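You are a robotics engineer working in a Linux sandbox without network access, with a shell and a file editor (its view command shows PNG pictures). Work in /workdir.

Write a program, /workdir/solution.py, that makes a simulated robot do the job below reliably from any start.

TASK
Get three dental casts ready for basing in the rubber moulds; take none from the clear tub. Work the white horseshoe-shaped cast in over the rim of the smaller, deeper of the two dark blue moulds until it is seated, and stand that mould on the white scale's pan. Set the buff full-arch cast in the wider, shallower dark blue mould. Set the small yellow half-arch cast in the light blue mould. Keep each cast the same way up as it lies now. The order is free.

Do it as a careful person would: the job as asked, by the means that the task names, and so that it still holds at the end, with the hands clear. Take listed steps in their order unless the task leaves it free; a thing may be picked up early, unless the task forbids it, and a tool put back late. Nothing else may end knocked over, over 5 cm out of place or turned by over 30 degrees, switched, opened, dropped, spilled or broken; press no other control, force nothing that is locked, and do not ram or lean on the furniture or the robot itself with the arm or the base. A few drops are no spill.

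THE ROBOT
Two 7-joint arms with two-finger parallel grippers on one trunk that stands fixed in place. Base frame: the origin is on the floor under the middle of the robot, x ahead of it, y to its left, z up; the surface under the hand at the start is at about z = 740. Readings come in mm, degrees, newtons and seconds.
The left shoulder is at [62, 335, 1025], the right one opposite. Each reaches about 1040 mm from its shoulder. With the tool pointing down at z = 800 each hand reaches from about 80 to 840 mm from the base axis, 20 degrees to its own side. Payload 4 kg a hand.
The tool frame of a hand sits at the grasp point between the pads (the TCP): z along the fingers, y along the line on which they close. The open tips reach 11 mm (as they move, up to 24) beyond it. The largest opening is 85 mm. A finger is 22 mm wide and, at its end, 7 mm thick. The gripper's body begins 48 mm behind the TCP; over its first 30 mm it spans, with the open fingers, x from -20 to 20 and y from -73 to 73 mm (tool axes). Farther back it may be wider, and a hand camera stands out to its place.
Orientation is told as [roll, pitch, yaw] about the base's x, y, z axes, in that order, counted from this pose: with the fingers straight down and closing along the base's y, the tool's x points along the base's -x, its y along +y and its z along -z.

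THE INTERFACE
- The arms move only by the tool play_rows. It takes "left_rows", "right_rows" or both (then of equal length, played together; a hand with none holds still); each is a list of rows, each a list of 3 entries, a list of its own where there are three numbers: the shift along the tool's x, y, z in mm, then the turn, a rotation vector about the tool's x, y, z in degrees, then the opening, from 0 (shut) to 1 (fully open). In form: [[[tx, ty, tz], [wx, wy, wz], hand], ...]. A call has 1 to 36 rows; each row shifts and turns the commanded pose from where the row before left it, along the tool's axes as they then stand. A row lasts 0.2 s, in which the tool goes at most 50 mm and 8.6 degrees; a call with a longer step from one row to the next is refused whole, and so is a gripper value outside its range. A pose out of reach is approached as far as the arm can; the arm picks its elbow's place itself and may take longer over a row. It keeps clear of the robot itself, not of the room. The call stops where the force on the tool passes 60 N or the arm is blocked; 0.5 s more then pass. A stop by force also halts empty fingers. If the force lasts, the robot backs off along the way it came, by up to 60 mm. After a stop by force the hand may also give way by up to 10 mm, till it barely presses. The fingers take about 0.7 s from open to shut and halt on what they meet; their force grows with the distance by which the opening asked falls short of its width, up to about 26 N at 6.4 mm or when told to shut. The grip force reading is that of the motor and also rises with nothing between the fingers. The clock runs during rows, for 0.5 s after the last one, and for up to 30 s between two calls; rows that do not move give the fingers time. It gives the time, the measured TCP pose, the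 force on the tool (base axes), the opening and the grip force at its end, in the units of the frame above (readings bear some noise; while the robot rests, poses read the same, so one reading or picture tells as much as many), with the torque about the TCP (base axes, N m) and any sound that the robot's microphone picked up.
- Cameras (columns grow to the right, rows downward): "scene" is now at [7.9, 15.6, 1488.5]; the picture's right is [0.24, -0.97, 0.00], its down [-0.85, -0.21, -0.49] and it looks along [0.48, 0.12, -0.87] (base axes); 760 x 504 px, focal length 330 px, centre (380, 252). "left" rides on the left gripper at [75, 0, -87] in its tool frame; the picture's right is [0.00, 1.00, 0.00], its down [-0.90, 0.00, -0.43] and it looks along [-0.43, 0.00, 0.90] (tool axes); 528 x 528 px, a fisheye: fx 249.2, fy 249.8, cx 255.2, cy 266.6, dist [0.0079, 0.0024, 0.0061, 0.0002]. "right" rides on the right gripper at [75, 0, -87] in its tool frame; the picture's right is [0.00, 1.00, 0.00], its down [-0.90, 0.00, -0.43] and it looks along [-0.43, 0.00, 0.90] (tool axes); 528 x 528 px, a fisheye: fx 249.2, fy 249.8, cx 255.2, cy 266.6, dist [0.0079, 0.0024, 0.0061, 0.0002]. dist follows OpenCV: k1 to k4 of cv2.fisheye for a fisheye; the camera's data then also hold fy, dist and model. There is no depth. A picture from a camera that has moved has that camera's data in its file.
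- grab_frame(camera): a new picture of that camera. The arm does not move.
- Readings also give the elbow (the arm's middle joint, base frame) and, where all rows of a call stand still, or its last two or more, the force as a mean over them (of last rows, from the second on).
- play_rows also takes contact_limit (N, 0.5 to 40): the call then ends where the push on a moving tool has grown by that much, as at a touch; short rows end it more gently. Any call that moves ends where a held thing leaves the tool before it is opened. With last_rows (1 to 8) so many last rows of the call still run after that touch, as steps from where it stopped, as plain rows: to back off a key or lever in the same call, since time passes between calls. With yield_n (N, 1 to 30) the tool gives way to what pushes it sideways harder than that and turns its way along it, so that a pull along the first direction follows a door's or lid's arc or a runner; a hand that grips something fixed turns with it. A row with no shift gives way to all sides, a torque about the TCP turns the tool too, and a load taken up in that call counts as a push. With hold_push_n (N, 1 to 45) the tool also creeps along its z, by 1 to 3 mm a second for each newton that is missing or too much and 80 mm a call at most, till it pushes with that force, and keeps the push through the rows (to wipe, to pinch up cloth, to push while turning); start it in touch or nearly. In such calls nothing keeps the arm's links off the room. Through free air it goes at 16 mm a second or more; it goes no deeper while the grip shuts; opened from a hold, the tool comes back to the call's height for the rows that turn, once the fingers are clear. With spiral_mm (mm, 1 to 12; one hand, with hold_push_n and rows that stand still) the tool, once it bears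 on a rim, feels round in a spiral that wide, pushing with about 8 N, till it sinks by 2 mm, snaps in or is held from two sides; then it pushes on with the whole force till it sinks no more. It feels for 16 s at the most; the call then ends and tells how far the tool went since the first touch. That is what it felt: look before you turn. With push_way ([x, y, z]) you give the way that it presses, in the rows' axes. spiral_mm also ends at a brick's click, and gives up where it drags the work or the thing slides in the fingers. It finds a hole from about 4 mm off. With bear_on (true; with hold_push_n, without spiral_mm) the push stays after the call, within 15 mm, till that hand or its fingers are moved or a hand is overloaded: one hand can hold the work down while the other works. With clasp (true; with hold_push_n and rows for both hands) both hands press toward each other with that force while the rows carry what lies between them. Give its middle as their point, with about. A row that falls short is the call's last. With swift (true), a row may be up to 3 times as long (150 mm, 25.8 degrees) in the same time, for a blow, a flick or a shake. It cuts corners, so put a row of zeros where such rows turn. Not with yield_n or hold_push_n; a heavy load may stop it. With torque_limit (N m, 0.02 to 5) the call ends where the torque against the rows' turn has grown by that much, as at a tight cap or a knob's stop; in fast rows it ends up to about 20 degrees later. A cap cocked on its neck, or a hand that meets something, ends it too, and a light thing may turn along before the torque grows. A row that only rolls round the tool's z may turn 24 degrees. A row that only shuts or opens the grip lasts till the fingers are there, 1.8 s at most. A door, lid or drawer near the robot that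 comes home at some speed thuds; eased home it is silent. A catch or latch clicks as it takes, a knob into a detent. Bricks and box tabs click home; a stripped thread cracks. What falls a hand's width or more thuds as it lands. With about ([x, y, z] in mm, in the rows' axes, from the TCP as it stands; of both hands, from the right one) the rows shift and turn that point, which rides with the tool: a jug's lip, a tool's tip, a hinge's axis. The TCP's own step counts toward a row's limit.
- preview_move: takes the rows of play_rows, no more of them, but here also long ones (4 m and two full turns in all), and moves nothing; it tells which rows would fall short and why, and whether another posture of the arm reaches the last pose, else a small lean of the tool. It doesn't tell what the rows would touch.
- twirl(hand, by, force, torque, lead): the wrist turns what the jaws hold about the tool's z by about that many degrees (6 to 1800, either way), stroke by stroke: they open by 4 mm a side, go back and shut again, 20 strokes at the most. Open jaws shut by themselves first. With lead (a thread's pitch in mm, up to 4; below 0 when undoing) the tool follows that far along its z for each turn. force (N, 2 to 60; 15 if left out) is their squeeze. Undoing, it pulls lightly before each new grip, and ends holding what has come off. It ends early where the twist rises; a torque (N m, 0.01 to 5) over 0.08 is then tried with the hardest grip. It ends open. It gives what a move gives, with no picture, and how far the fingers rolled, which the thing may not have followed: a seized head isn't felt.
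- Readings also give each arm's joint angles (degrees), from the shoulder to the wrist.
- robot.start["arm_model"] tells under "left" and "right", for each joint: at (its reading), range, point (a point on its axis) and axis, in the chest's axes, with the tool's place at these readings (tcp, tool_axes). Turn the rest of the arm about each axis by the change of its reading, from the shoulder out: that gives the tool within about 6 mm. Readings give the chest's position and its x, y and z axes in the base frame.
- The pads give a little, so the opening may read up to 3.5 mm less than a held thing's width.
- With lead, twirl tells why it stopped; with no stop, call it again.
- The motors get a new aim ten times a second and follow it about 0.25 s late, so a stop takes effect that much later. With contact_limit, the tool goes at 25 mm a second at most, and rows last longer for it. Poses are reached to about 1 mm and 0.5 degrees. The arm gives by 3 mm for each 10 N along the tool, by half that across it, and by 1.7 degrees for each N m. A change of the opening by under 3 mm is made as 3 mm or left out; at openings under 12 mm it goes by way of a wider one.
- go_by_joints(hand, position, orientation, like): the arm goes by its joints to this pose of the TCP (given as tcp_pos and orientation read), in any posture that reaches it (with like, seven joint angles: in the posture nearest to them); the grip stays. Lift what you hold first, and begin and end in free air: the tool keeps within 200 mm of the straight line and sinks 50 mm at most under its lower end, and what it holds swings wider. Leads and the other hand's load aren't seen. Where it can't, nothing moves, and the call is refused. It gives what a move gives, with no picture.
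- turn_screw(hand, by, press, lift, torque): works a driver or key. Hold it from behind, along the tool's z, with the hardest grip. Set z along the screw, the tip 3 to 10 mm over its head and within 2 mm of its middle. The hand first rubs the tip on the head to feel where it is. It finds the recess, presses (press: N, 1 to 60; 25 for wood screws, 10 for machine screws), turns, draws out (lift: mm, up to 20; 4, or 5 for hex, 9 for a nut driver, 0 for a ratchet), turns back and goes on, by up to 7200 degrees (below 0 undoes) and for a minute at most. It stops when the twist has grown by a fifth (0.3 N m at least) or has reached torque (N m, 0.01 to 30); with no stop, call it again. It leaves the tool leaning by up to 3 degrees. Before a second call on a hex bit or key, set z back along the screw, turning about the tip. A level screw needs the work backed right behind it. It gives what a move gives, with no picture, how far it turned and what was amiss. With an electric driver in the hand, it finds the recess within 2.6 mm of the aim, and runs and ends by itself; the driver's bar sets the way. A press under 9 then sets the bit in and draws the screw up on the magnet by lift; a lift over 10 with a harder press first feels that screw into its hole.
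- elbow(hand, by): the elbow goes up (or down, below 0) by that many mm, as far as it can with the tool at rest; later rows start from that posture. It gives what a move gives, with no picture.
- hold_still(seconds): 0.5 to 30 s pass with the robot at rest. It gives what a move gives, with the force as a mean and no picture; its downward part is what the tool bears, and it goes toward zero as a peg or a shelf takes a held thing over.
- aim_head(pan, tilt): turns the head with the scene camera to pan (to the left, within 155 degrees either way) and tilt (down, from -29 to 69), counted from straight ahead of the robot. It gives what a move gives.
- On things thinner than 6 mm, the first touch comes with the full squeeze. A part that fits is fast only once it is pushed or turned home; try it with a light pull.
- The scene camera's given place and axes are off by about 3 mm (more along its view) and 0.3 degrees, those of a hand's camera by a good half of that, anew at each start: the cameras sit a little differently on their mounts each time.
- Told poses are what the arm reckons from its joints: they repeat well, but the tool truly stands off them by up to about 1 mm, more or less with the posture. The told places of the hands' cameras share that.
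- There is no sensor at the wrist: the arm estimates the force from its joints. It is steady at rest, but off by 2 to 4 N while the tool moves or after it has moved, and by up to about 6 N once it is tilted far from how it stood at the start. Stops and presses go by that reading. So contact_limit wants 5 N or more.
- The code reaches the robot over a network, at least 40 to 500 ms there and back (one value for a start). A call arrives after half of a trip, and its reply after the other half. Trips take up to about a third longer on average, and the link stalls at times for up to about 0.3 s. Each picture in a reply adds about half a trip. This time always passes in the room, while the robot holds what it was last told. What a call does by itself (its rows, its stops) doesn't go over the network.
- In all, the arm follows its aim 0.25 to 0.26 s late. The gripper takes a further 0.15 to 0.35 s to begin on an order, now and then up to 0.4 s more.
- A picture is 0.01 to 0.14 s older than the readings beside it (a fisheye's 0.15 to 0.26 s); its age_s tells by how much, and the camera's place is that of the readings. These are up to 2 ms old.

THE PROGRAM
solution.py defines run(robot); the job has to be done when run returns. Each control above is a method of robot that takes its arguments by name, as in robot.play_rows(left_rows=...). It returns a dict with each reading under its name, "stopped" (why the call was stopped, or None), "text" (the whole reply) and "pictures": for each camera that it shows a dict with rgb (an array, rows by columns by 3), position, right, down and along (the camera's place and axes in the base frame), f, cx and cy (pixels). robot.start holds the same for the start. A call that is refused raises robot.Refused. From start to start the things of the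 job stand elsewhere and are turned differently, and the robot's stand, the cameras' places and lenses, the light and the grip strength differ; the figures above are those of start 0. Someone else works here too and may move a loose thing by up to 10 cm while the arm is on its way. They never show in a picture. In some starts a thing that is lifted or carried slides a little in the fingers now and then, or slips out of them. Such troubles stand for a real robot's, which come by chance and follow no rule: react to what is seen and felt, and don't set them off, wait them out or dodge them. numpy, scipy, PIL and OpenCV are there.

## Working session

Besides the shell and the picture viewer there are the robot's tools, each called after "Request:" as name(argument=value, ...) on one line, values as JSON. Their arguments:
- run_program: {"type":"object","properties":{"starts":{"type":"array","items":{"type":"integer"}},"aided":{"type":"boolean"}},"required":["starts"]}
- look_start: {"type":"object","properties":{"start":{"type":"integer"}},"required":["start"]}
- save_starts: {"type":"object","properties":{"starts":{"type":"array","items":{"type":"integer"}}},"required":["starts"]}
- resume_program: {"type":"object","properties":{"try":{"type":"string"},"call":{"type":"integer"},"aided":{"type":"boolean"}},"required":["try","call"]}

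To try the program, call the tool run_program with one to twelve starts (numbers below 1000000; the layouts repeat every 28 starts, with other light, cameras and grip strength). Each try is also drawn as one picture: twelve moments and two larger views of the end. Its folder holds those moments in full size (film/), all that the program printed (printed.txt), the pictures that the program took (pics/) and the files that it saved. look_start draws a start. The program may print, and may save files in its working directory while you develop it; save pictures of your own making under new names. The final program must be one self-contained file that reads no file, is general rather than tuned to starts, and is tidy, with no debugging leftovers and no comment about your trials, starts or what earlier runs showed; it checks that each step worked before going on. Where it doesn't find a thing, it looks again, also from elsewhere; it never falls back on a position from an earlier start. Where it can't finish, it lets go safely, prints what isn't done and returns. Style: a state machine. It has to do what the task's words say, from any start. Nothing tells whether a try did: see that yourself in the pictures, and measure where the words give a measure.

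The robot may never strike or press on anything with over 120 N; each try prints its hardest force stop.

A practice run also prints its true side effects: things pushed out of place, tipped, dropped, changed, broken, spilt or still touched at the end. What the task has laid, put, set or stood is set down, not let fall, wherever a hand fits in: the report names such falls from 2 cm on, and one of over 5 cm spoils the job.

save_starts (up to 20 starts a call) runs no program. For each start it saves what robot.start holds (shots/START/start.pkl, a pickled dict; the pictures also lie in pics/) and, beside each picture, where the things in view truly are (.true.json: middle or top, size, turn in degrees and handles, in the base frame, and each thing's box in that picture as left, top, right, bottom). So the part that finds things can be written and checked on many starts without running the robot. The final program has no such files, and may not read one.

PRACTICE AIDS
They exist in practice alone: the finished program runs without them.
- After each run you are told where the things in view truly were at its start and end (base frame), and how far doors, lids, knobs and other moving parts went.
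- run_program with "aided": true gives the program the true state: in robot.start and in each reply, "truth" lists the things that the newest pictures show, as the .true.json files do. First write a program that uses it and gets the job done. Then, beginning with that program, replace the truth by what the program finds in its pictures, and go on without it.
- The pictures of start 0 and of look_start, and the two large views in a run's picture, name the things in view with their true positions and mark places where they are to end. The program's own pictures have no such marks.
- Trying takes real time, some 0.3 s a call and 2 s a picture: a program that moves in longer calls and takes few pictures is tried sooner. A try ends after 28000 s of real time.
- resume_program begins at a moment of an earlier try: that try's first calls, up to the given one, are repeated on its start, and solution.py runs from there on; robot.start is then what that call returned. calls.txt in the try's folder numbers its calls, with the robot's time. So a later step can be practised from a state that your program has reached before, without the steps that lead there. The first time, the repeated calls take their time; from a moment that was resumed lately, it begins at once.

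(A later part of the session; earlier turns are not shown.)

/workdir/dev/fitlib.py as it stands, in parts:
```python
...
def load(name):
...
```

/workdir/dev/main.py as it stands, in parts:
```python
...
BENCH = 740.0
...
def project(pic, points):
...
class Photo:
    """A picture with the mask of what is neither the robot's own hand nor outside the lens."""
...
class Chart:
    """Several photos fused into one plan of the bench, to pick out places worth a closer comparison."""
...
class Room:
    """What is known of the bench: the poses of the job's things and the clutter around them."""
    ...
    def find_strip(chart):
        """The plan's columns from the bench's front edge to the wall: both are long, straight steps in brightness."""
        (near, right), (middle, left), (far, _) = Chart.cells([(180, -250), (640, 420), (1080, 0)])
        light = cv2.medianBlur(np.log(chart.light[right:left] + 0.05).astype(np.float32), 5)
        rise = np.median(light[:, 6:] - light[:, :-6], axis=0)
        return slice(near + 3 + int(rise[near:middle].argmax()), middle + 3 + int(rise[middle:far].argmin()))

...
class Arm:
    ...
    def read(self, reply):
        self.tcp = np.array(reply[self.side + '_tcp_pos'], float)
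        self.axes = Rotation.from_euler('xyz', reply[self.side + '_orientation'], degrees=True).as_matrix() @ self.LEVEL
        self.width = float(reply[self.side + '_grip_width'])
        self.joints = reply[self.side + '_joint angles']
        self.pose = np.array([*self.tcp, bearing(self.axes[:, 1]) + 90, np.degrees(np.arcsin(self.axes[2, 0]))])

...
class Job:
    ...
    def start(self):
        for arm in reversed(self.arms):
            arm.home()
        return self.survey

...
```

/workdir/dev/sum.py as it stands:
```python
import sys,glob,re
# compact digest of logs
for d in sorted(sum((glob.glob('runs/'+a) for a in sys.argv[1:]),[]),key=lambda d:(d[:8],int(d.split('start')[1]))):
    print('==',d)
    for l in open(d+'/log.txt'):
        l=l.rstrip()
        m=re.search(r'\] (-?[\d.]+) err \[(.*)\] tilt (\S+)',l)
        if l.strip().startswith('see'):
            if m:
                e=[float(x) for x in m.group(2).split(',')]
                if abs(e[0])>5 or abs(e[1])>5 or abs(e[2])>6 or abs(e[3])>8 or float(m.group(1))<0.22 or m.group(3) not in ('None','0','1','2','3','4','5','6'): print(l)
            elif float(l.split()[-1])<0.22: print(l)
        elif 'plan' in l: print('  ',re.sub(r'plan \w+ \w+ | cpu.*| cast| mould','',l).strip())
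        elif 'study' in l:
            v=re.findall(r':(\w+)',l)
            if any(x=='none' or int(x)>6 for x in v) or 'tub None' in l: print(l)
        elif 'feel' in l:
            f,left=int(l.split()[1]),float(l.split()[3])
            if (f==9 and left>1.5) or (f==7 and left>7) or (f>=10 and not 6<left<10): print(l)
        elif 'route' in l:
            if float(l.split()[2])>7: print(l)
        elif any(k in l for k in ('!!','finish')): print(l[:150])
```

```bash
cd /workdir && python3 dev/sum.py '019_start0' '019_start3' '019_start13' '019_start15' '019_start24'; head -60 runs/019_start4/log.txt | cut -c1-200
```

```text
== runs/019_start0
   yellow: left tilt 0 dir 0/2 cost 3.5 -> light blue [376.0, 25.0, 744.0, 169.0]
   buff: left tilt 18 dir 22/13 cost 2.7 -> wide [736.0, -21.0, 744.0, -165.0]
   white: left tilt 0 dir 0/14 cost 2.6 -> deep [535.0, 157.0, 743.0, 110.0]
    feel 10 left 10.09 F [0.0, 0.9, 4.3] w 42.0 touch
   deep: right tilt 0 dir 90/10 cost 0.5 -> scale [561.0, -201.0, 758.0, 90.0]
    feel 7 left 18.97 F [-0.3, -2.4, 0.8] w 74.5 touch
finish 109 t 202
== runs/019_start3
   yellow: left tilt 0 dir 0/2 cost 1.3 -> light blue [603.0, 67.0, 744.0, -35.0]
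  !! Setback('the left arm was stopped: stopped in row 13 (left hand): the held thing left the tool; the commanded pose is now the measured one')
   yellow: left tilt 18 dir 0/2 cost 71.5 -> light blue [604.0, 67.0, 744.0, -36.0]
    feel 9 left 18.74 F [-0.2, -0.7, 0.0] w 49.6 touch
   yellow: left tilt 25 dir 0/2 cost 75.8 -> light blue [604.0, 67.0, 744.0, -36.0]
    feel 9 left 20.25 F [0.2, 1.0, -0.3] w 49.6 touch
   yellow: left tilt 0 dir 0/2 cost 79.8 -> light blue [604.0, 67.0, 744.0, -36.0]
    feel 9 left 19.07 F [-1.3, -0.1, 0.1] w 49.6 touch
   yellow: left tilt 10 dir 0/2 cost 80.2 -> light blue [604.0, 67.0, 744.0, -36.0]
    feel 9 left 17.62 F [-0.8, 0.0, 0.0] w 49.6 touch
   yellow: left tilt 18 dir 0/2 cost 86.2 -> light blue [604.0, 67.0, 744.0, -36.0]
    feel 9 left 13.14 F [2.1, 1.2, -1.0] w 49.6 touch
   yellow: left tilt 30 dir 0/2 cost 88.5 -> light blue [604.0, 67.0, 744.0, -36.0]
    feel 9 left 12.76 F [2.4, -0.4, -1.0] w 49.6 touch
   yellow: left tilt 0 dir 0/2 cost 90.3 -> light blue [604.0, 67.0, 744.0, -36.0]
    feel 9 left 13.57 F [-0.1, -0.4, 0.1] w 49.6 touch
   yellow: left tilt 10 dir 0/2 cost 95.8 -> light blue [604.0, 67.0, 744.0, -36.0]
    feel 9 left 11.72 F [-1.0, -0.1, 0.2] w 49.6 touch
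   yellow: left tilt 25 dir 0/2 cost 98.8 -> light blue [604.0, 67.0, 744.0, -36.0]
    see 117 yellow cast HAND [548.7, -14.5, 785.7, -36.4] 0.54 err [0.7, 0.5, 1.7, -2.4] tilt 8
    see 119 yellow cast HAND [602.4, 64.6, 785.7, -34.8] 0.54 err [0.4, -0.4, 0.7, -1.8] tilt 9
   buff: left tilt 35 dir -14/14 cost 5.1 -> wide [886.0, 26.0, 744.0, -78.0]
   buff: left tilt 35 dir -14/14 cost 5.3 -> wide [886.0, 26.0, 744.0, -78.0]
  !! Setback('the left arm was stopped: stopped in row 8 (left hand): the held thing left the tool; the commanded pose is now the measured one')
   buff: left tilt 35 dir 130/12 cost 7.7 -> wide [881.0, 22.0, 744.0, 142.0]
   white: left tilt 10 dir 0/14 cost 9.3 -> deep [790.0, 245.0, 743.0, 21.0]
   deep: left tilt 25 dir 90/10 cost 2.1 -> scale [657.0, -150.0, 758.0, -75.0]
    feel 7 left 16.83 F [-3.3, -1.5, 0.6] w 74.4 touch
finish 227 t 401
== runs/019_start13
   yellow: left tilt 10 dir 0/2 cost 5.2 -> light blue [628.0, -33.0, 744.0, -26.0]
    see 27 yellow cast HAND [547.1, -87.5, 783.0, -27.1] 0.51 err [-0.9, 0.5, 0.0, -3.1] tilt 8
    see 29 yellow cast HAND [621.4, -35.3, 785.3, -25.9] 0.54 err [-0.6, -0.3, -0.7, -1.9] tilt 8
   buff: left tilt 30 dir 22/13 cost 54.1 -> wide [804.0, -3.0, 744.0, -159.0]
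    route clash 48.93 via [693.0, 90.3, 839.7, 41.4, 20.0] goal [836.1, 94.5, 819.7, 16.8, 30.0]
    route clash 49.32 via [811.3, -5.3, 832.2, -15.5, 30.0] goal [711.3, 12.5, 846.1, -47.0, 30.0]
   white: left tilt 0 dir 0/14 cost 1.4 -> deep [577.0, 100.0, 743.0, 153.0]
   deep: right tilt 0 dir 90/10 cost 0.5 -> scale [561.0, -198.0, 758.0, 90.0]
    see 88 deep mould HAND [559.4, -194.8, 784.2, 86.1] 0.42 err [1.4, 0.2, -9.8, -4.9] tilt 1
    feel 7 left 8.67 F [0.2, 2.0, 1.4] w 74.1 touch
finish 109 t 197
== runs/019_start15
   yellow: left tilt 0 dir 0/2 cost 1.3 -> light blue [394.0, 81.0, 744.0, -1.0]
   buff: left tilt 25 dir 22/13 cost 34.2 -> wide [530.0, 55.0, 744.0, 102.0]
    route clash 7.86 via [604.7, 117.4, 840.0, -41.0, 12.4] goal [818.2, 156.6, 820.0, 370.4, 25.0]
    route clash 23.36 via [694.9, -48.3, 839.9, 23.6, 25.0] goal [460.7, 2.7, 820.6, 34.7, 25.0]
   white: left tilt 0 dir 90/2 cost 11.9 -> None [520.0, 220.0, 740.0, -60.0]
    feel 7 left 10.77 F [2.0, 0.2, 3.6] w 32.0 touch
   white: right tilt 10 dir 0/14 cost 2.9 -> deep [367.0, 221.0, 743.0, 43.0]
    see 77 white cast HAND [438.8, 139.6, 781.7, 40.6] 0.17 err [-5.2, -2.4, -4.3, -3.4] tilt 0
   deep: right tilt 0 dir 90/10 cost 0.5 -> scale [559.0, -146.0, 758.0, 91.0]
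    see 103 deep mould HAND [552.8, -140.7, 789.4, 128.2] 0.47 err [-4.2, 7.3, 4.4, 36.2] tilt 0
    feel 7 left 18.37 F [0.1, 0.8, 0.5] w 74.9 touch
finish 124 t 220
== runs/019_start24
   yellow: left tilt 0 dir 0/2 cost 1.3 -> light blue [444.0, -145.0, 744.0, 74.0]
   buff: left tilt 18 dir 150/11 cost 2.1 -> wide [567.0, -32.0, 744.0, 171.0]
   deep: left tilt 10 dir 90/10 cost 8.7 -> None [540.0, 120.0, 740.0, -150.0]
    see 58 deep mould  [745.8, 128.9, 740.0, 159.0] 0.4 err [2.8, -4.1, 0.0, -34.0] tilt 0
    see 61 deep mould HAND [544.6, 117.7, 785.7, 179.7] 0.4 err [4.6, -3.3, 0.7, -30.3] tilt 0
    feel 7 left 10.69 F [1.3, 1.0, 1.9] w 64.8 touch
    see 66 deep mould  [535.1, 114.5, 740.0, -150.1] 0.18 err [-5.9, -5.5, -45.0, -0.1] tilt 0
  !! Setback('the deep mould is not where the hand left it')
    study whit:none buff:1 yell:2 deep:none wide:1 ligh:2 scal:1 tub [712.0, 476.0]
    study whit:1 buff:1 yell:2 deep:none wide:1 ligh:1 scal:1 tub [716.0, 470.0]
    study whit:1 buff:0 yell:2 deep:none wide:1 ligh:2 scal:1 tub [716.0, 472.0]
   white: right tilt 0 dir 0/14 cost 7.9 -> None [580.0, 120.0, 740.0, -180.0]
    see 135 white cast  [424.8, 232.8, 740.0, -138.1] 0.14 err [-8.2, -21.2, 0.0, -54.1] tilt 0
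  !! Setback('the white cast is not in the hand')
    study whit:1 buff:2 yell:2 deep:none wide:2 ligh:2 scal:2 tub [714.0, 470.0]
    study whit:0 buff:0 yell:2 deep:none wide:0 ligh:2 scal:1 tub [716.0, 472.0]
finish 168 t 332
survey 2 t 16
    study whit:3 buff:2 yell:none deep:3 wide:3 ligh:5 scal:5 tub [668.0, 466.0]
    plan buff cast buff cast: left tilt 0 dir -14/14 cost 0.3 -> wide mould [579.0, -31.0, 744.0, -156.0] cpu 0.0
approach 17 t 42
   STOP 19 stopped in row 16 (left hand): the arm was blocked (forearm on something outside); the com
  !! Setback('the left arm was stopped: stopped in row 16 (left hand): the arm was blocked (forearm on something outside); the commanded pose is now the measured one')
recover 19 t 56 w 80.3 j [0, 63, -13, 32, 12, 83, -4]
survey 20 t 58
    study whit:3 buff:2 yell:3 deep:2 wide:0 ligh:4 scal:3 tub [666.0, 474.0]
    plan yellow cast yellow cast: left tilt 0 dir 0/2 cost 2.4 -> light blue mould [381.0, -133.0, 744.0, 167.0] cpu 0.0
approach 36 t 86
    see 39 yellow cast  [405.3, 122.9, 740.0, 51.0] 0.56 err [-1.7, -1.1, 0.0, 2.0] tilt 0
grasp 39 t 102 w 50.4 j [16, 35, -22, 113, 21, 36, -11]
    feel 9 left 0.07 F [-0.4, 1.4, 0.3] w 50.4 
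    shut 33.3 29.2
    see 43 yellow cast  [404.0, 121.9, 740.0, 51.2] 0.55 err [-2.0, -0.1, 0.0, 2.2] tilt 0
carry 44 t 111 w 33.3 j [16, 34, -21, 113, 21, 36, -12]
    see 46 yellow cast HAND [357.7, -218.6, 789.0, 164.7] 0.55 err [0.7, -0.6, 3.0, -0.3] tilt 0
    see 46 light blue mould  [379.7, -132.1, 740.0, 96.6] 0.51 err [1.7, 0.9, 0.0, -0.4] tilt 0
lower 46 t 116
    see 48 yellow cast HAND [381.1, -137.4, 784.6, 164.2] 0.59 err [0.1, -2.4, 0.6, 0.2] tilt 0
    see 48 light blue mould  [379.4, -131.9, 740.0, 98.7] 0.66 err [1.4, 1.1, 0.0, 1.7] tilt 0
    feel 7 left -0.23 F [0.9, 1.0, -1.9] w 33.3 
verify 52 t 127 w 41.3 j [62, 47, 13, 78, -11, 57, -123]
    see 53 light blue mould  [378.2, -132.1, 740.0, 97.3] 0.66 err [0.2, -0.1, 0.0, 1.3] tilt 0
    see 53 yellow cast  [380.7, -136.7, 744.0, 163.5] 0.67 err [0.7, -1.7, 0.0, 0.5] tilt 0
    plan buff cast buff cast: left tilt 0 dir -14/14 cost 0.3 -> wide mould [577.0, -33.0, 744.0, -156.0] cpu 0.0
approach 53 t 127
   STOP 55 stopped in row 18 (left hand): the arm was blocked; the commanded pose is now the measured
  !! Setback('the left arm was stopped: stopped in row 18 (left hand): the arm was blocked; the commanded pose is now the measured one')
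recover 55 t 134 w 80.3 j [3, 63, -5, 31, 5, 86, -2]
survey 56 t 135
    study whit:4 buff:2 yell:3 deep:1 wide:2 ligh:5 scal:5 tub [670.0, 466.0]
    plan buff cast buff cast: left tilt 0 dir -14/14 cost 0.3 -> wide mould [578.0, -31.0, 744.0, -157.0] cpu 0.0
approach 72 t 164
   STOP 74 stopped in row 16 (left hand): the arm was blocked; the commanded pose is now the measured
  !! Setback('the left arm was stopped: stopped in row 16 (left hand): the arm was blocked; the commanded pose is now the measured one')
recover 74 t 179 w 80.3 j [3, 63, -2, 31, 2, 84, -1]
survey 75 t 180
    study whit:4 buff:2 yell:3 deep:4 wide:2 ligh:4 scal:4 tub [668.0, 468.0]
    plan buff cast buff cast: left tilt 0 dir -14/14 cost 0.3 -> wide mould [579.0, -31.0, 744.0, -156.0] cpu 0.0
approach 91 t 209
   STOP 93 stopped in row 16 (left hand): the arm was blocked; the commanded pose is now the measured
  !! Setback('the left arm was stopped: stopped in row 16 (left hand): the arm was blocked; the commanded pose is now the measured one')
recover 93 t 224 w 80.3 j [4, 62, 2, 32, -1, 84, 0]
survey 94 t 225
    study whit:3 buff:2 yell:2 deep:3 wide:0 ligh:3 scal:3 tub [666.0, 474.0]
    plan buff cast buff cast: left tilt 0 dir -14/14 cost 0.3 -> wide mould [578.0, -33.0, 744.0, -156.0] cpu 0.0
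approach 110 t 253
   STOP 112 stopped in row 15 (left hand): the arm was blocked; the commanded pose is now the measured
  !! Setback('the left arm was stopped: stopped in row 15 (left hand): the arm was blocked; the commanded pose is now the measured one')
recover 112 t 269 w 80.3 j [5, 63, 4, 31, -3, 86, 0]
survey 113 t 270
    study whit:4 buff:2 yell:3 deep:1 wide:2 ligh:5 scal:5 tub [670.0, 466.0]
    plan buff cast buff cast: left tilt 0 dir -14/14 cost 0.6 -> wide mould [578.0, -31.0, 744.0, -158.0] cpu 0.0
approach 129 t 299
   STOP 131 stopped in row 15 (left hand): the arm was blocked; the commanded pose is now the measured
  !! Setback('the left arm was stopped: stopped in row 15 (left hand): the arm was blocked; the commanded pose is now the measured one')
recover 131 t 314 w 80.3 j [5, 63, 5, 29, -4, 87, 0]
survey 132 t 315
```

View /workdir/runs/019_start4/film.png

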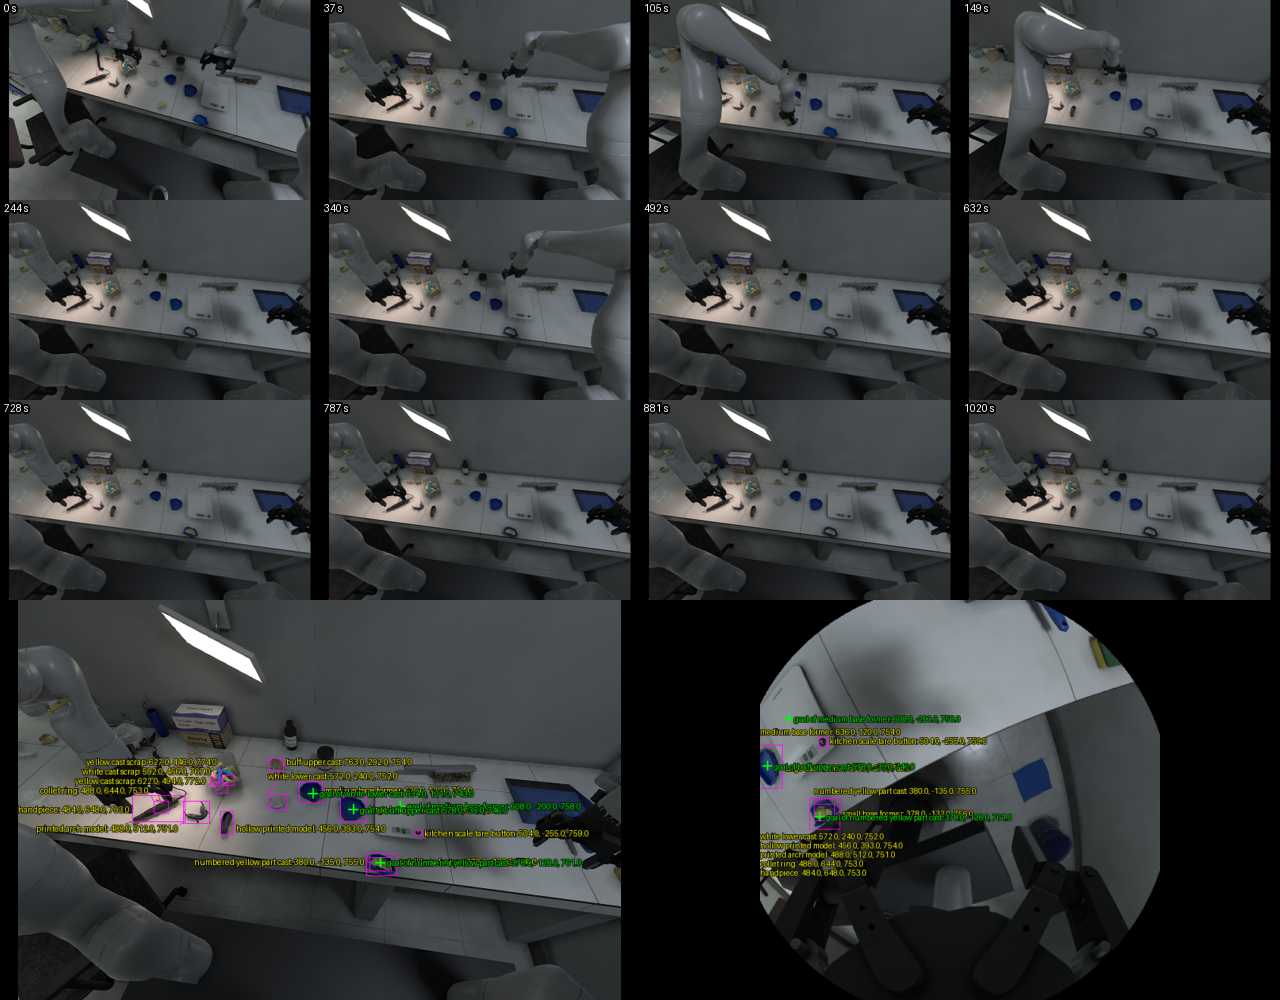

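```bash
cd /workdir && cat dev/lamp3.py; sed -n 15,24p runs/019_start4/calls.txt | cut -c1-400; ls runs/019_start4 runs/019_start4/film; ls runs/019_start4/pics | head -30
```

```text
exec(open('dev/lamp.py').read().split('r=least')[0])
for name,d in (('B',(1,-1.1)),('C',(-1,-1)),('D',(-1,1.1))):
    O=[]
    for q,u,st,m in obs:
        p=np.argwhere(m)[:,::-1]; c=p[(p@np.array(d)).argmax()]
        if c[1]>3: O.append((q,c))
    r=least_squares(lambda P:np.concatenate([project(q,P)-u for q,u in O]),[800,400,1200],loss='cauchy')
    print(name,len(O),r.x.round(0),np.abs(r.fun).round(0))
15 37.4 s play_rows
16 37.7 s grab_frame
17 41.5 s play_rows
18 52.5 s play_rows
19 56.5 s play_rows
20 57.5 s play_rows
21 61.5 s play_rows
22 62.8 s aim_head
23 63.1 s grab_frame
24 63.6 s grab_frame
runs/019_start4:
calls.txt
film
film.png
log.pkl.gz
log.txt
pics
printed.txt
solution.py

runs/019_start4/film:
00_0s.png
01_37s.png
02_105s.png
03_149s.png
04_244s.png
05_340s.png
06_492s.png
07_632s.png
08_728s.png
09_787s.png
10_881s.png
11_1020s.png
000_left.json
000_left.png
000_right.json
000_right.png
000_scene.json
000_scene.png
006_scene.json
006_scene.png
007_left.json
007_left.png
009_left.json
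009_left.png
012_left.json
012_left.png
014_left.json
014_left.png
018_right.json
018_right.png
021_right.json
021_right.png
030_scene.json
030_scene.png
031_left.json
031_left.png
033_left.json
033_left.png
036_left.json
036_left.png
038_left.json
038_left.png
```

```bash
cd /workdir && cat dev/lamp.py; python3 dev/lamp3.py; python3 - <<'E'
from PIL import Image
a=Image.open('runs/019_start4/film/03_149s.png'); b=Image.open('runs/019_start4/pics/006_scene.png')
print(a.size,b.size)
c=Image.new('RGB',(1400,700))
c.paste(a.crop((150,0,500,350)).resize((700,700),Image.LANCZOS),(0,0)); c.paste(b.crop((150,0,500,350)).resize((700,700),Image.LANCZOS),(700,0))
c=c.point(lambda v:min(255,int(255*(v/255)**0.6)))
c.save('view/a.png')
E
```

```text
import pickle,json,sys,numpy as np,cv2
sys.path.insert(0,'dev')
from cam import *
from scipy.optimize import least_squares
obs=[]
for s in range(28):
    d=pickle.load(open(f'shots/{s}/start.pkl','rb')); p=d['pictures']['scene']
    sc=[t for c in ['scene','right'] for t in json.load(open(f'shots/{s}/pics/000_{c}.true.json'))['things'] if t['name']=='kitchen scale pan'][0]['top']
    m=(p['rgb'].min(2)>245).astype(np.uint8); m[200:]=0
    n,l,st,_=cv2.connectedComponentsWithStats(m)
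    if n<2: continue
    i=1+st[1:,4].argmax()
    if st[i,4]<150: continue
    ys,xs=np.nonzero(l==i); k=(xs+ys).argmax()
    q=dict(p); q['position']=p['position']-[sc[0]-608,sc[1]+200,0]
    obs.append((q,np.array([xs[k],ys[k]]),st[i],l==i))
r=least_squares(lambda P:np.concatenate([project(q,P)-u for q,u,_,_ in obs]),[800,400,1200],loss='soft_l1')
print(len(obs),r.x,np.abs(r.fun).round(0))
for q,u,st,m in obs:
    if st[1]>2 and st[4]>2500:
        c=cv2.approxPolyDP(cv2.convexHull(np.argwhere(m)[:,::-1]),4,True)[:,0]; ry=rays(q,c); print((q['position']+ry*((r.x[2]-q['position'][2])/ry[:,2])[:,None]).round(0).tolist())
ims=[]
acc=np.median([pickle.load(open(f'shots/{s}/start.pkl','rb'))['pictures'][c]['rgb'].mean(2) for s in range(28) for c in ['left','right']],0)
im=cv2.resize((255*(acc[280:528,20:280]/255)**.6).astype(np.uint8),None,fx=3,fy=3,interpolation=cv2.INTER_CUBIC); im=cv2.cvtColor(im,8)
pic=dict(position=[75,0,-87],right=[0,1,0],down=[-0.9018,0,-0.4321],along=[-0.4321,0,0.9018],f=249.2,fy=249.8,cx=255.2,cy=266.6,dist=[0.0079, 0.0024, 0.0061, 0.0002],model='fisheye')
def box(x,y0,y1,z0,z1,col):
    P=np.array([[a,-b,c] for a in(-x,x) for b in (y0,y1) for c in (z0,z1)]); uv=(project(pic,P)-[20,280]+.5)*3-.5
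    cv2.polylines(im,[cv2.convexHull(uv.round().astype(np.int32))],True,col,1)
box(11,42.5,49.5,11-38,11,(0,0,255)); box(11,49,56,-30,0,(0,255,0)); box(20,40,73,-78,-48,(255,255,0))
cv2.imwrite('view/a.png',im)
B 12 [ 833.  347. 1133.] [ 2.  0.  2.  1.  2.  2. 39. 29. 24. 19.  1.  1.  0.  3.  0.  3.  1.  2.
  3.  1.  0.  0.  3.  0.]
C 8 [1882. 1005.  790.] [85. 33. 40.  0.  7.  0. 36.  3. 39. 13. 68. 14. 26. 10.  0. 21.]
D 11 [ 775.  371. 1146.] [  7.   1. 117.  54.  42.  17.  30.   0.  52.   8.   0.   6.  55.  22.
  92.  35.  17.   1.  19.  13.   0.   4.]
(640, 400) (760, 504)
```

View /workdir/view/a.png

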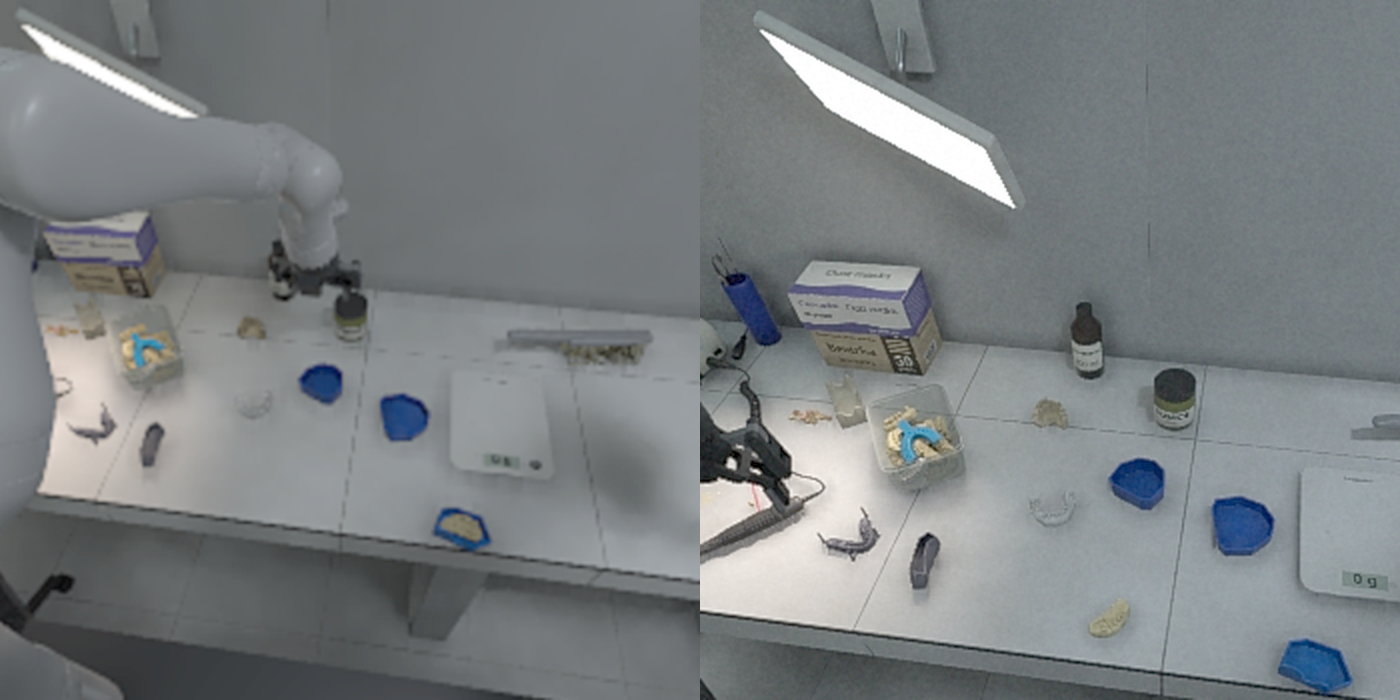

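```bash
cd /workdir && cat > dev/lamp4.py <<'E'
import pickle,json,sys,glob,numpy as np,cv2
exec(open('dev/main.py').read())
from scipy.optimize import least_squares
def pan(s):
    return [t for c in ['scene','right'] for t in json.load(open(f'shots/{s%28}/pics/000_{c}.true.json'))['things'] if t['name']=='kitchen scale pan'][0]['top']
obs=[]
def add(p,rgb,s):
    m=(rgb.min(2)>235).astype(np.uint8); m[220:]=0
    n,l,st,_=cv2.connectedComponentsWithStats(m)
    if n<2: return
    i=1+st[1:,4].argmax()
    if st[i,4]<600 or st[i,1]<2: return
    c=cv2.approxPolyDP(cv2.convexHull(np.argwhere(l==i)[:,::-1]),2.5,True)[:,0]
    if len(c)!=4 or cv2.contourArea(c)>1.1*st[i,4]: return
    c=np.roll(c,-c[:,0].argmin(),0); sc=pan(s)
    q=dict(p); q['position']=np.array(p['position'])-[sc[0]-608,sc[1]+200,0]; obs.append((q,c.astype(float),s))
for s in range(28):
    p=pickle.load(open(f'shots/{s}/start.pkl','rb'))['pictures']['scene']; add(p,p['rgb'],s)
for f in glob.glob('runs/019*/pics/006_scene.json'):
    p=json.load(open(f)); add(p,cv2.imread(f[:-4]+'png'),int(f.split('start')[1].split('/')[0]))
print([(s,q['position'].round().tolist(),c.tolist()) for q,c,s in obs])
for k in range(4):
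    r=least_squares(lambda P:np.concatenate([project(q,P)-c[k] for q,c,_ in obs]),[800,400,1200],loss='cauchy',f_scale=2)
    print(k,r.x.round(),np.abs(r.fun).round())
E
python3 dev/lamp4.py
```

```text
[(1, [-31.0, -8.0, 1499.0], [[47.0, 15.0], [191.0, 67.0], [215.0, 98.0], [102.0, 58.0]]), (2, [72.0, -46.0, 1504.0], [[156.0, 76.0], [230.0, 109.0], [253.0, 136.0], [165.0, 97.0]]), (5, [6.0, -19.0, 1488.0], [[38.0, 39.0], [113.0, 56.0], [149.0, 86.0], [58.0, 67.0]]), (7, [18.0, -20.0, 1502.0], [[70.0, 114.0], [160.0, 136.0], [186.0, 159.0], [88.0, 137.0]]), (12, [17.0, 43.0, 1497.0], [[205.0, 72.0], [228.0, 80.0], [247.0, 107.0], [211.0, 95.0]]), (22, [-40.0, -58.0, 1490.0], [[138.0, 18.0], [159.0, 26.0], [190.0, 59.0], [159.0, 48.0]]), (24, [-32.0, 5.0, 1498.0], [[234.0, 23.0], [251.0, 32.0], [269.0, 65.0], [236.0, 50.0]]), (25, [68.0, -45.0, 1498.0], [[170.0, 26.0], [206.0, 43.0], [234.0, 77.0], [184.0, 54.0]]), (0, [68.0, 11.0, 1499.0], [[170.0, 19.0], [287.0, 81.0], [303.0, 109.0], [206.0, 57.0]]), (4, [18.0, 11.0, 1499.0], [[181.0, 16.0], [291.0, 74.0], [306.0, 103.0], [215.0, 54.0]])]
0 [ 959.  446. 1106.] [119.  43.  56.  19.  44.   9.  66.  13.   0.   1.   0.   1.   9.   4.
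  19.   1.  97.  47.  94.  46.]
1 [ 793.  326. 1151.] [0. 0. 1. 0. 2. 1. 0. 1. 3. 1. 2. 0. 1. 1. 4. 0. 1. 0. 4. 0.]
2 [ 880.  336. 1036.] [1. 1. 2. 1. 1. 1. 0. 0. 2. 2. 1. 0. 0. 0. 2. 0. 0. 0. 3. 0.]
3 [ 760.  365. 1146.] [68. 19. 42. 20. 32.  4. 52.  9.  0.  4. 19. 11.  8. 10.  0.  0. 59. 32.
 60. 27.]
```

```bash
cd /workdir && sed -n 1,45p runs/019_start3/log.txt | cut -c1-190; python3 - <<'E'
import json
print(sorted({tuple([t for c in ['scene','right'] for t in json.load(open(f'shots/{s}/pics/000_{c}.true.json'))['things'] if t['name']=='kitchen scale pan'][0]['top']) for s in range(28)}))
E
cat dev/pics.py; ls runs/019_start3/pics/*.png | sed -n 10,30p
```

```text
survey 2 t 16
    study whit:1 buff:0 yell:2 deep:1 wide:2 ligh:1 scal:1 tub [718.0, 518.0]
    plan yellow cast yellow cast: left tilt 0 dir 0/2 cost 1.3 -> light blue mould [603.0, 67.0, 744.0, -35.0] cpu 0.0
approach 17 t 38
    see 20 yellow cast  [586.4, 223.6, 740.0, 40.1] 0.58 err [-0.6, 0.6, 0.0, 1.1] tilt 0
grasp 20 t 54 w 50.4 j [-2, 47, -24, 85, 22, 52, 23]
    feel 9 left -0.63 F [0.0, 0.9, -0.4] w 50.4 
    shut 33.2 44.7
    see 24 yellow cast  [587.2, 223.6, 740.0, 40.8] 0.56 err [0.2, -0.4, 0.0, 1.8] tilt 0
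carry 25 t 61 w 33.2 j [-2, 47, -23, 85, 21, 52, 22]
   STOP 26 stopped in row 13 (left hand): the held thing left the tool; the commanded pose is now the
  !! Setback('the left arm was stopped: stopped in row 13 (left hand): the held thing left the tool; the commanded pose is now the measured one')
recover 26 t 64 w 0.0 j [1, 61, -39, 62, 37, 68, 84]
survey 27 t 65
    study whit:1 buff:1 yell:1 deep:1 wide:2 ligh:1 scal:2 tub [716.0, 520.0]
    plan yellow cast yellow cast: left tilt 18 dir 0/2 cost 71.5 -> light blue mould [604.0, 67.0, 744.0, -36.0] cpu 0.4
approach 43 t 91
    see 46 yellow cast  [676.3, 155.6, 740.0, -35.2] 0.63 err [-0.7, -0.4, 0.0, 0.8] tilt 0
grasp 46 t 110 w 49.6 j [-4, 70, -40, 41, 21, 82, 106]
    feel 9 left 18.74 F [-0.2, -0.7, 0.0] w 49.6 touch
refind 50 t 116
    see 51 yellow cast  [677.2, 156.0, 740.0, -35.2] 0.62 err [0.2, 0.0, 0.0, 0.8] tilt 0
    plan yellow cast yellow cast: left tilt 25 dir 0/2 cost 75.8 -> light blue mould [604.0, 67.0, 744.0, -36.0] cpu 0.4
approach 51 t 116
    see 54 yellow cast  [677.0, 156.7, 740.0, -36.8] 0.61 err [-0.0, 0.7, 0.0, -0.8] tilt 0
grasp 54 t 124 w 49.6 j [41, 57, 29, 68, 1, 53, -80]
    feel 9 left 20.25 F [0.2, 1.0, -0.3] w 49.6 touch
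refind 58 t 130
    see 59 yellow cast  [676.9, 156.7, 740.0, -36.8] 0.61 err [-0.1, 0.7, 0.0, -0.8] tilt 0
    plan yellow cast yellow cast: left tilt 0 dir 0/2 cost 79.8 -> light blue mould [604.0, 67.0, 744.0, -36.0] cpu 0.3
approach 59 t 130
    see 62 yellow cast  [676.6, 155.9, 740.0, -36.4] 0.62 err [-0.4, -0.1, 0.0, -0.4] tilt 0
grasp 62 t 133 w 49.6 j [21, 58, 13, 57, -12, 66, -62]
    feel 9 left 19.07 F [-1.3, -0.1, 0.1] w 49.6 touch
refind 66 t 139
    see 67 yellow cast  [676.7, 156.3, 740.0, -36.8] 0.62 err [-0.3, 0.3, 0.0, -0.8] tilt 0
    plan yellow cast yellow cast: left tilt 10 dir 0/2 cost 80.2 -> light blue mould [604.0, 67.0, 744.0, -36.0] cpu 0.3
approach 67 t 139
    see 70 yellow cast  [676.7, 155.7, 740.0, -34.9] 0.63 err [-0.3, -0.3, 0.0, 1.1] tilt 0
grasp 70 t 147 w 49.6 j [0, 65, -33, 49, 21, 75, 104]
    feel 9 left 17.62 F [-0.8, 0.0, 0.0] w 49.6 touch
refind 74 t 153
    see 75 yellow cast  [676.9, 156.0, 740.0, -35.2] 0.63 err [-0.1, -0.0, 0.0, 0.8] tilt 0
    plan yellow cast yellow cast: left tilt 18 dir 0/2 cost 86.2 -> light blue mould [604.0, 67.0, 744.0, -36.0] cpu 0.4
approach 75 t 153
[(558.0, -200.0, 758.0), (558.0, -150.0, 758.0), (608.0, -250.0, 758.0), (608.0, -200.0, 758.0), (608.0, -150.0, 758.0), (658.0, -250.0, 758.0), (658.0, -200.0, 758.0), (658.0, -150.0, 758.0)]
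import sys,glob,cv2,numpy as np
run=sys.argv[1]; fs=sorted(f for f in glob.glob(f'runs/{run}/pics/*.png') if 'scene' not in f and '/000_' not in f)
idx=eval('np.r_['+sys.argv[2]+']') if len(sys.argv)>2 else range(len(fs))
x0,y0,w=(map(int,sys.argv[3].split(',')) if len(sys.argv)>3 else (125,150,260))
S=int(sys.argv[4]) if len(sys.argv)>4 else 390; cols=1560//S
ims=[]
for i in idx:
    if i>=len(fs): break
    im=cv2.imread(fs[i])[y0:y0+w,x0:x0+w]; im=(255*(im/255.)**0.75).astype(np.uint8)
    im=cv2.resize(im,(S,S),interpolation=cv2.INTER_CUBIC); cv2.putText(im,'%d '%i+fs[i].split('/')[-1],(5,15),0,0.5,(0,255,255),1); ims.append(im)
while len(ims)>cols and len(ims)%cols: ims.append(ims[0]*0)
cv2.imwrite('view/a.png',np.vstack([np.hstack(ims[i:i+cols]) for i in range(0,len(ims),cols)])); print(len(fs))
runs/019_start3/pics/020_right.png
runs/019_start3/pics/026_left.png
runs/019_start3/pics/031_left.png
runs/019_start3/pics/039_scene.png
runs/019_start3/pics/040_left.png
runs/019_start3/pics/042_left.png
runs/019_start3/pics/044_left.png
runs/019_start3/pics/047_left.png
runs/019_start3/pics/051_right.png
runs/019_start3/pics/053_right.png
runs/019_start3/pics/060_left.png
runs/019_start3/pics/065_left.png
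runs/019_start3/pics/070_left.png
runs/019_start3/pics/075_left.png
runs/019_start3/pics/079_left.png
runs/019_start3/pics/085_left.png
runs/019_start3/pics/089_left.png
runs/019_start3/pics/094_left.png
runs/019_start3/pics/098_left.png
runs/019_start3/pics/103_left.png
runs/019_start3/pics/107_left.png
```

```bash
cd /workdir && python3 dev/pics.py 019_start3 '14,15,16,22' 60,80,400; cp view/a.png view/b.png; cat dev/t6.py; python3 dev/t6.py runs/019_start3 1
```

```text
64
import sys,pickle; exec(open('dev/vt.py').read())
def ph(pic,cl):
    p=Photo(pic); p.clear=(np.unpackbits(cl)[:p.clear.size].reshape(p.clear.shape)*255).astype(np.uint8); return p
L=[l for l in pickle.load(__import__('gzip').open(sys.argv[1]+'/log.pkl.gz')) if l[0]=='survey'][int(sys.argv[2])]
P=[ph(*x) for x in L[1]]; r=Room(); r.study(P); c=Chart(P,BENCH+40,r.strip)
rgb=np.dstack([c.fuse(lambda p:p.rgb[...,k]/np.percentile(p.rgb[p.clear>0],80)*170) for k in (2,1,0)]).clip(0,255).astype(np.uint8)
y,b=c.grid.blur(c.yellow,35),c.grid.blur(c.blue,35)
f=np.dstack([c.blue,c.yellow,c.yellow]).clip(0,1)*255
h=cv2.applyColorMap((r.heights().clip(0,140)*1.8).astype(np.uint8),cv2.COLORMAP_JET)
if r.tub is not None: cv2.circle(rgb,Chart.cells(r.tub).tolist(),44,(0,0,255),1)
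cv2.imwrite('view/a.png',np.hstack([rgb,f.astype(np.uint8),h])[::-1]); print(r.tub,r.strip)
[716. 520.] slice(np.int32(141), np.int32(428), None)
```

View /workdir/view/b.png

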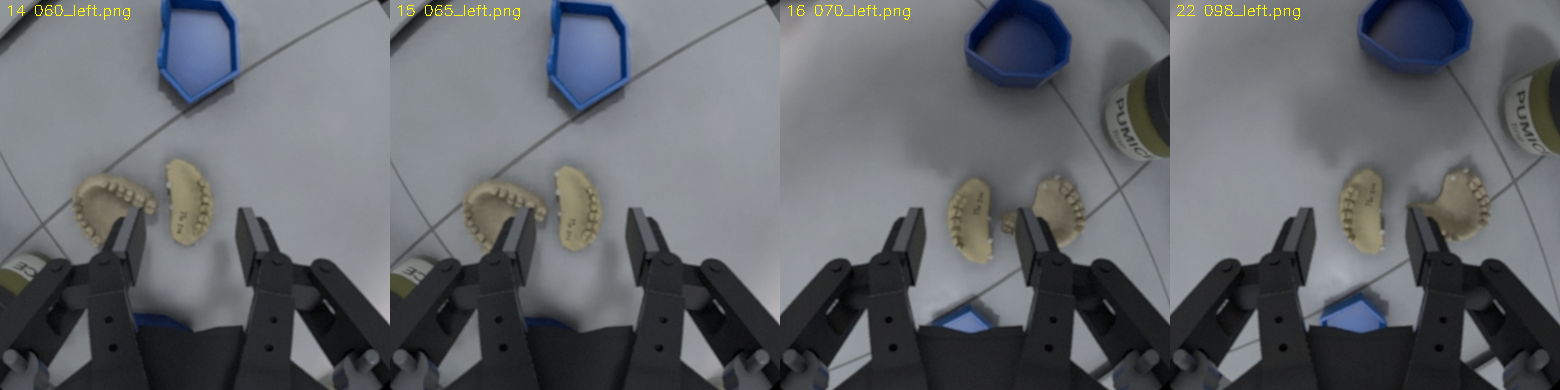

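```bash
cd /workdir && cat >> dev/lamp4.py <<'E'
for q,c,s in obs:
    if s in (0,4,1,2):
        out=[]
        for k,z in ((0,1151),(1,1151),(2,1036),(3,1036)):
            d=np.array(q['along'])+(c[k][0]-q['cx'])/q['f']*np.array(q['right'])+(c[k][1]-q['cy'])/q['f']*np.array(q['down'])
            out.append((q['position']+d*(z-q['position'][2])/d[2]).round().tolist())
        print(s,out)
E
python3 dev/lamp4.py | tail -4; grep -h "study" runs/019_start*/log.txt | head -0; python3 - <<'E'
import pickle,gzip,glob
exec(open('dev/main.py').read())
def ph(pic,cl):
    p=Photo(pic); p.clear=(np.unpackbits(cl)[:p.clear.size].reshape(p.clear.shape)*255).astype(np.uint8); return p
for f in sorted(glob.glob('runs/019*/log.pkl.gz')):
    L=[l for l in pickle.load(gzip.open(f)) if l[0]=='survey'][0]
    st=Room.find_strip(Chart([ph(*x) for x in L[1]],BENCH)); pan=L[2]['kitchen scale pan']['top']
    print(f,120+2*st.start-pan[0],120+2*st.stop-pan[0])
E
```

```text
1 [[1152.0, 793.0, 1151.0], [792.0, 326.0, 1151.0], [877.0, 333.0, 1036.0], [1152.0, 718.0, 1036.0]]
2 [[959.0, 575.0, 1151.0], [790.0, 323.0, 1151.0], [877.0, 330.0, 1036.0], [1093.0, 671.0, 1036.0]]
0 [[1123.0, 793.0, 1151.0], [791.0, 324.0, 1151.0], [881.0, 335.0, 1036.0], [1156.0, 746.0, 1036.0]]
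4 [[1137.0, 805.0, 1151.0], [792.0, 335.0, 1151.0], [878.0, 344.0, 1036.0], [1160.0, 751.0, 1036.0]]
runs/019_start0/log.pkl.gz -256.0 320.0
runs/019_start13/log.pkl.gz -256.0 318.0
runs/019_start15/log.pkl.gz -256.0 316.0
runs/019_start24/log.pkl.gz -258.0 316.0
runs/019_start3/log.pkl.gz -258.0 318.0
runs/019_start4/log.pkl.gz -256.0 318.0
```

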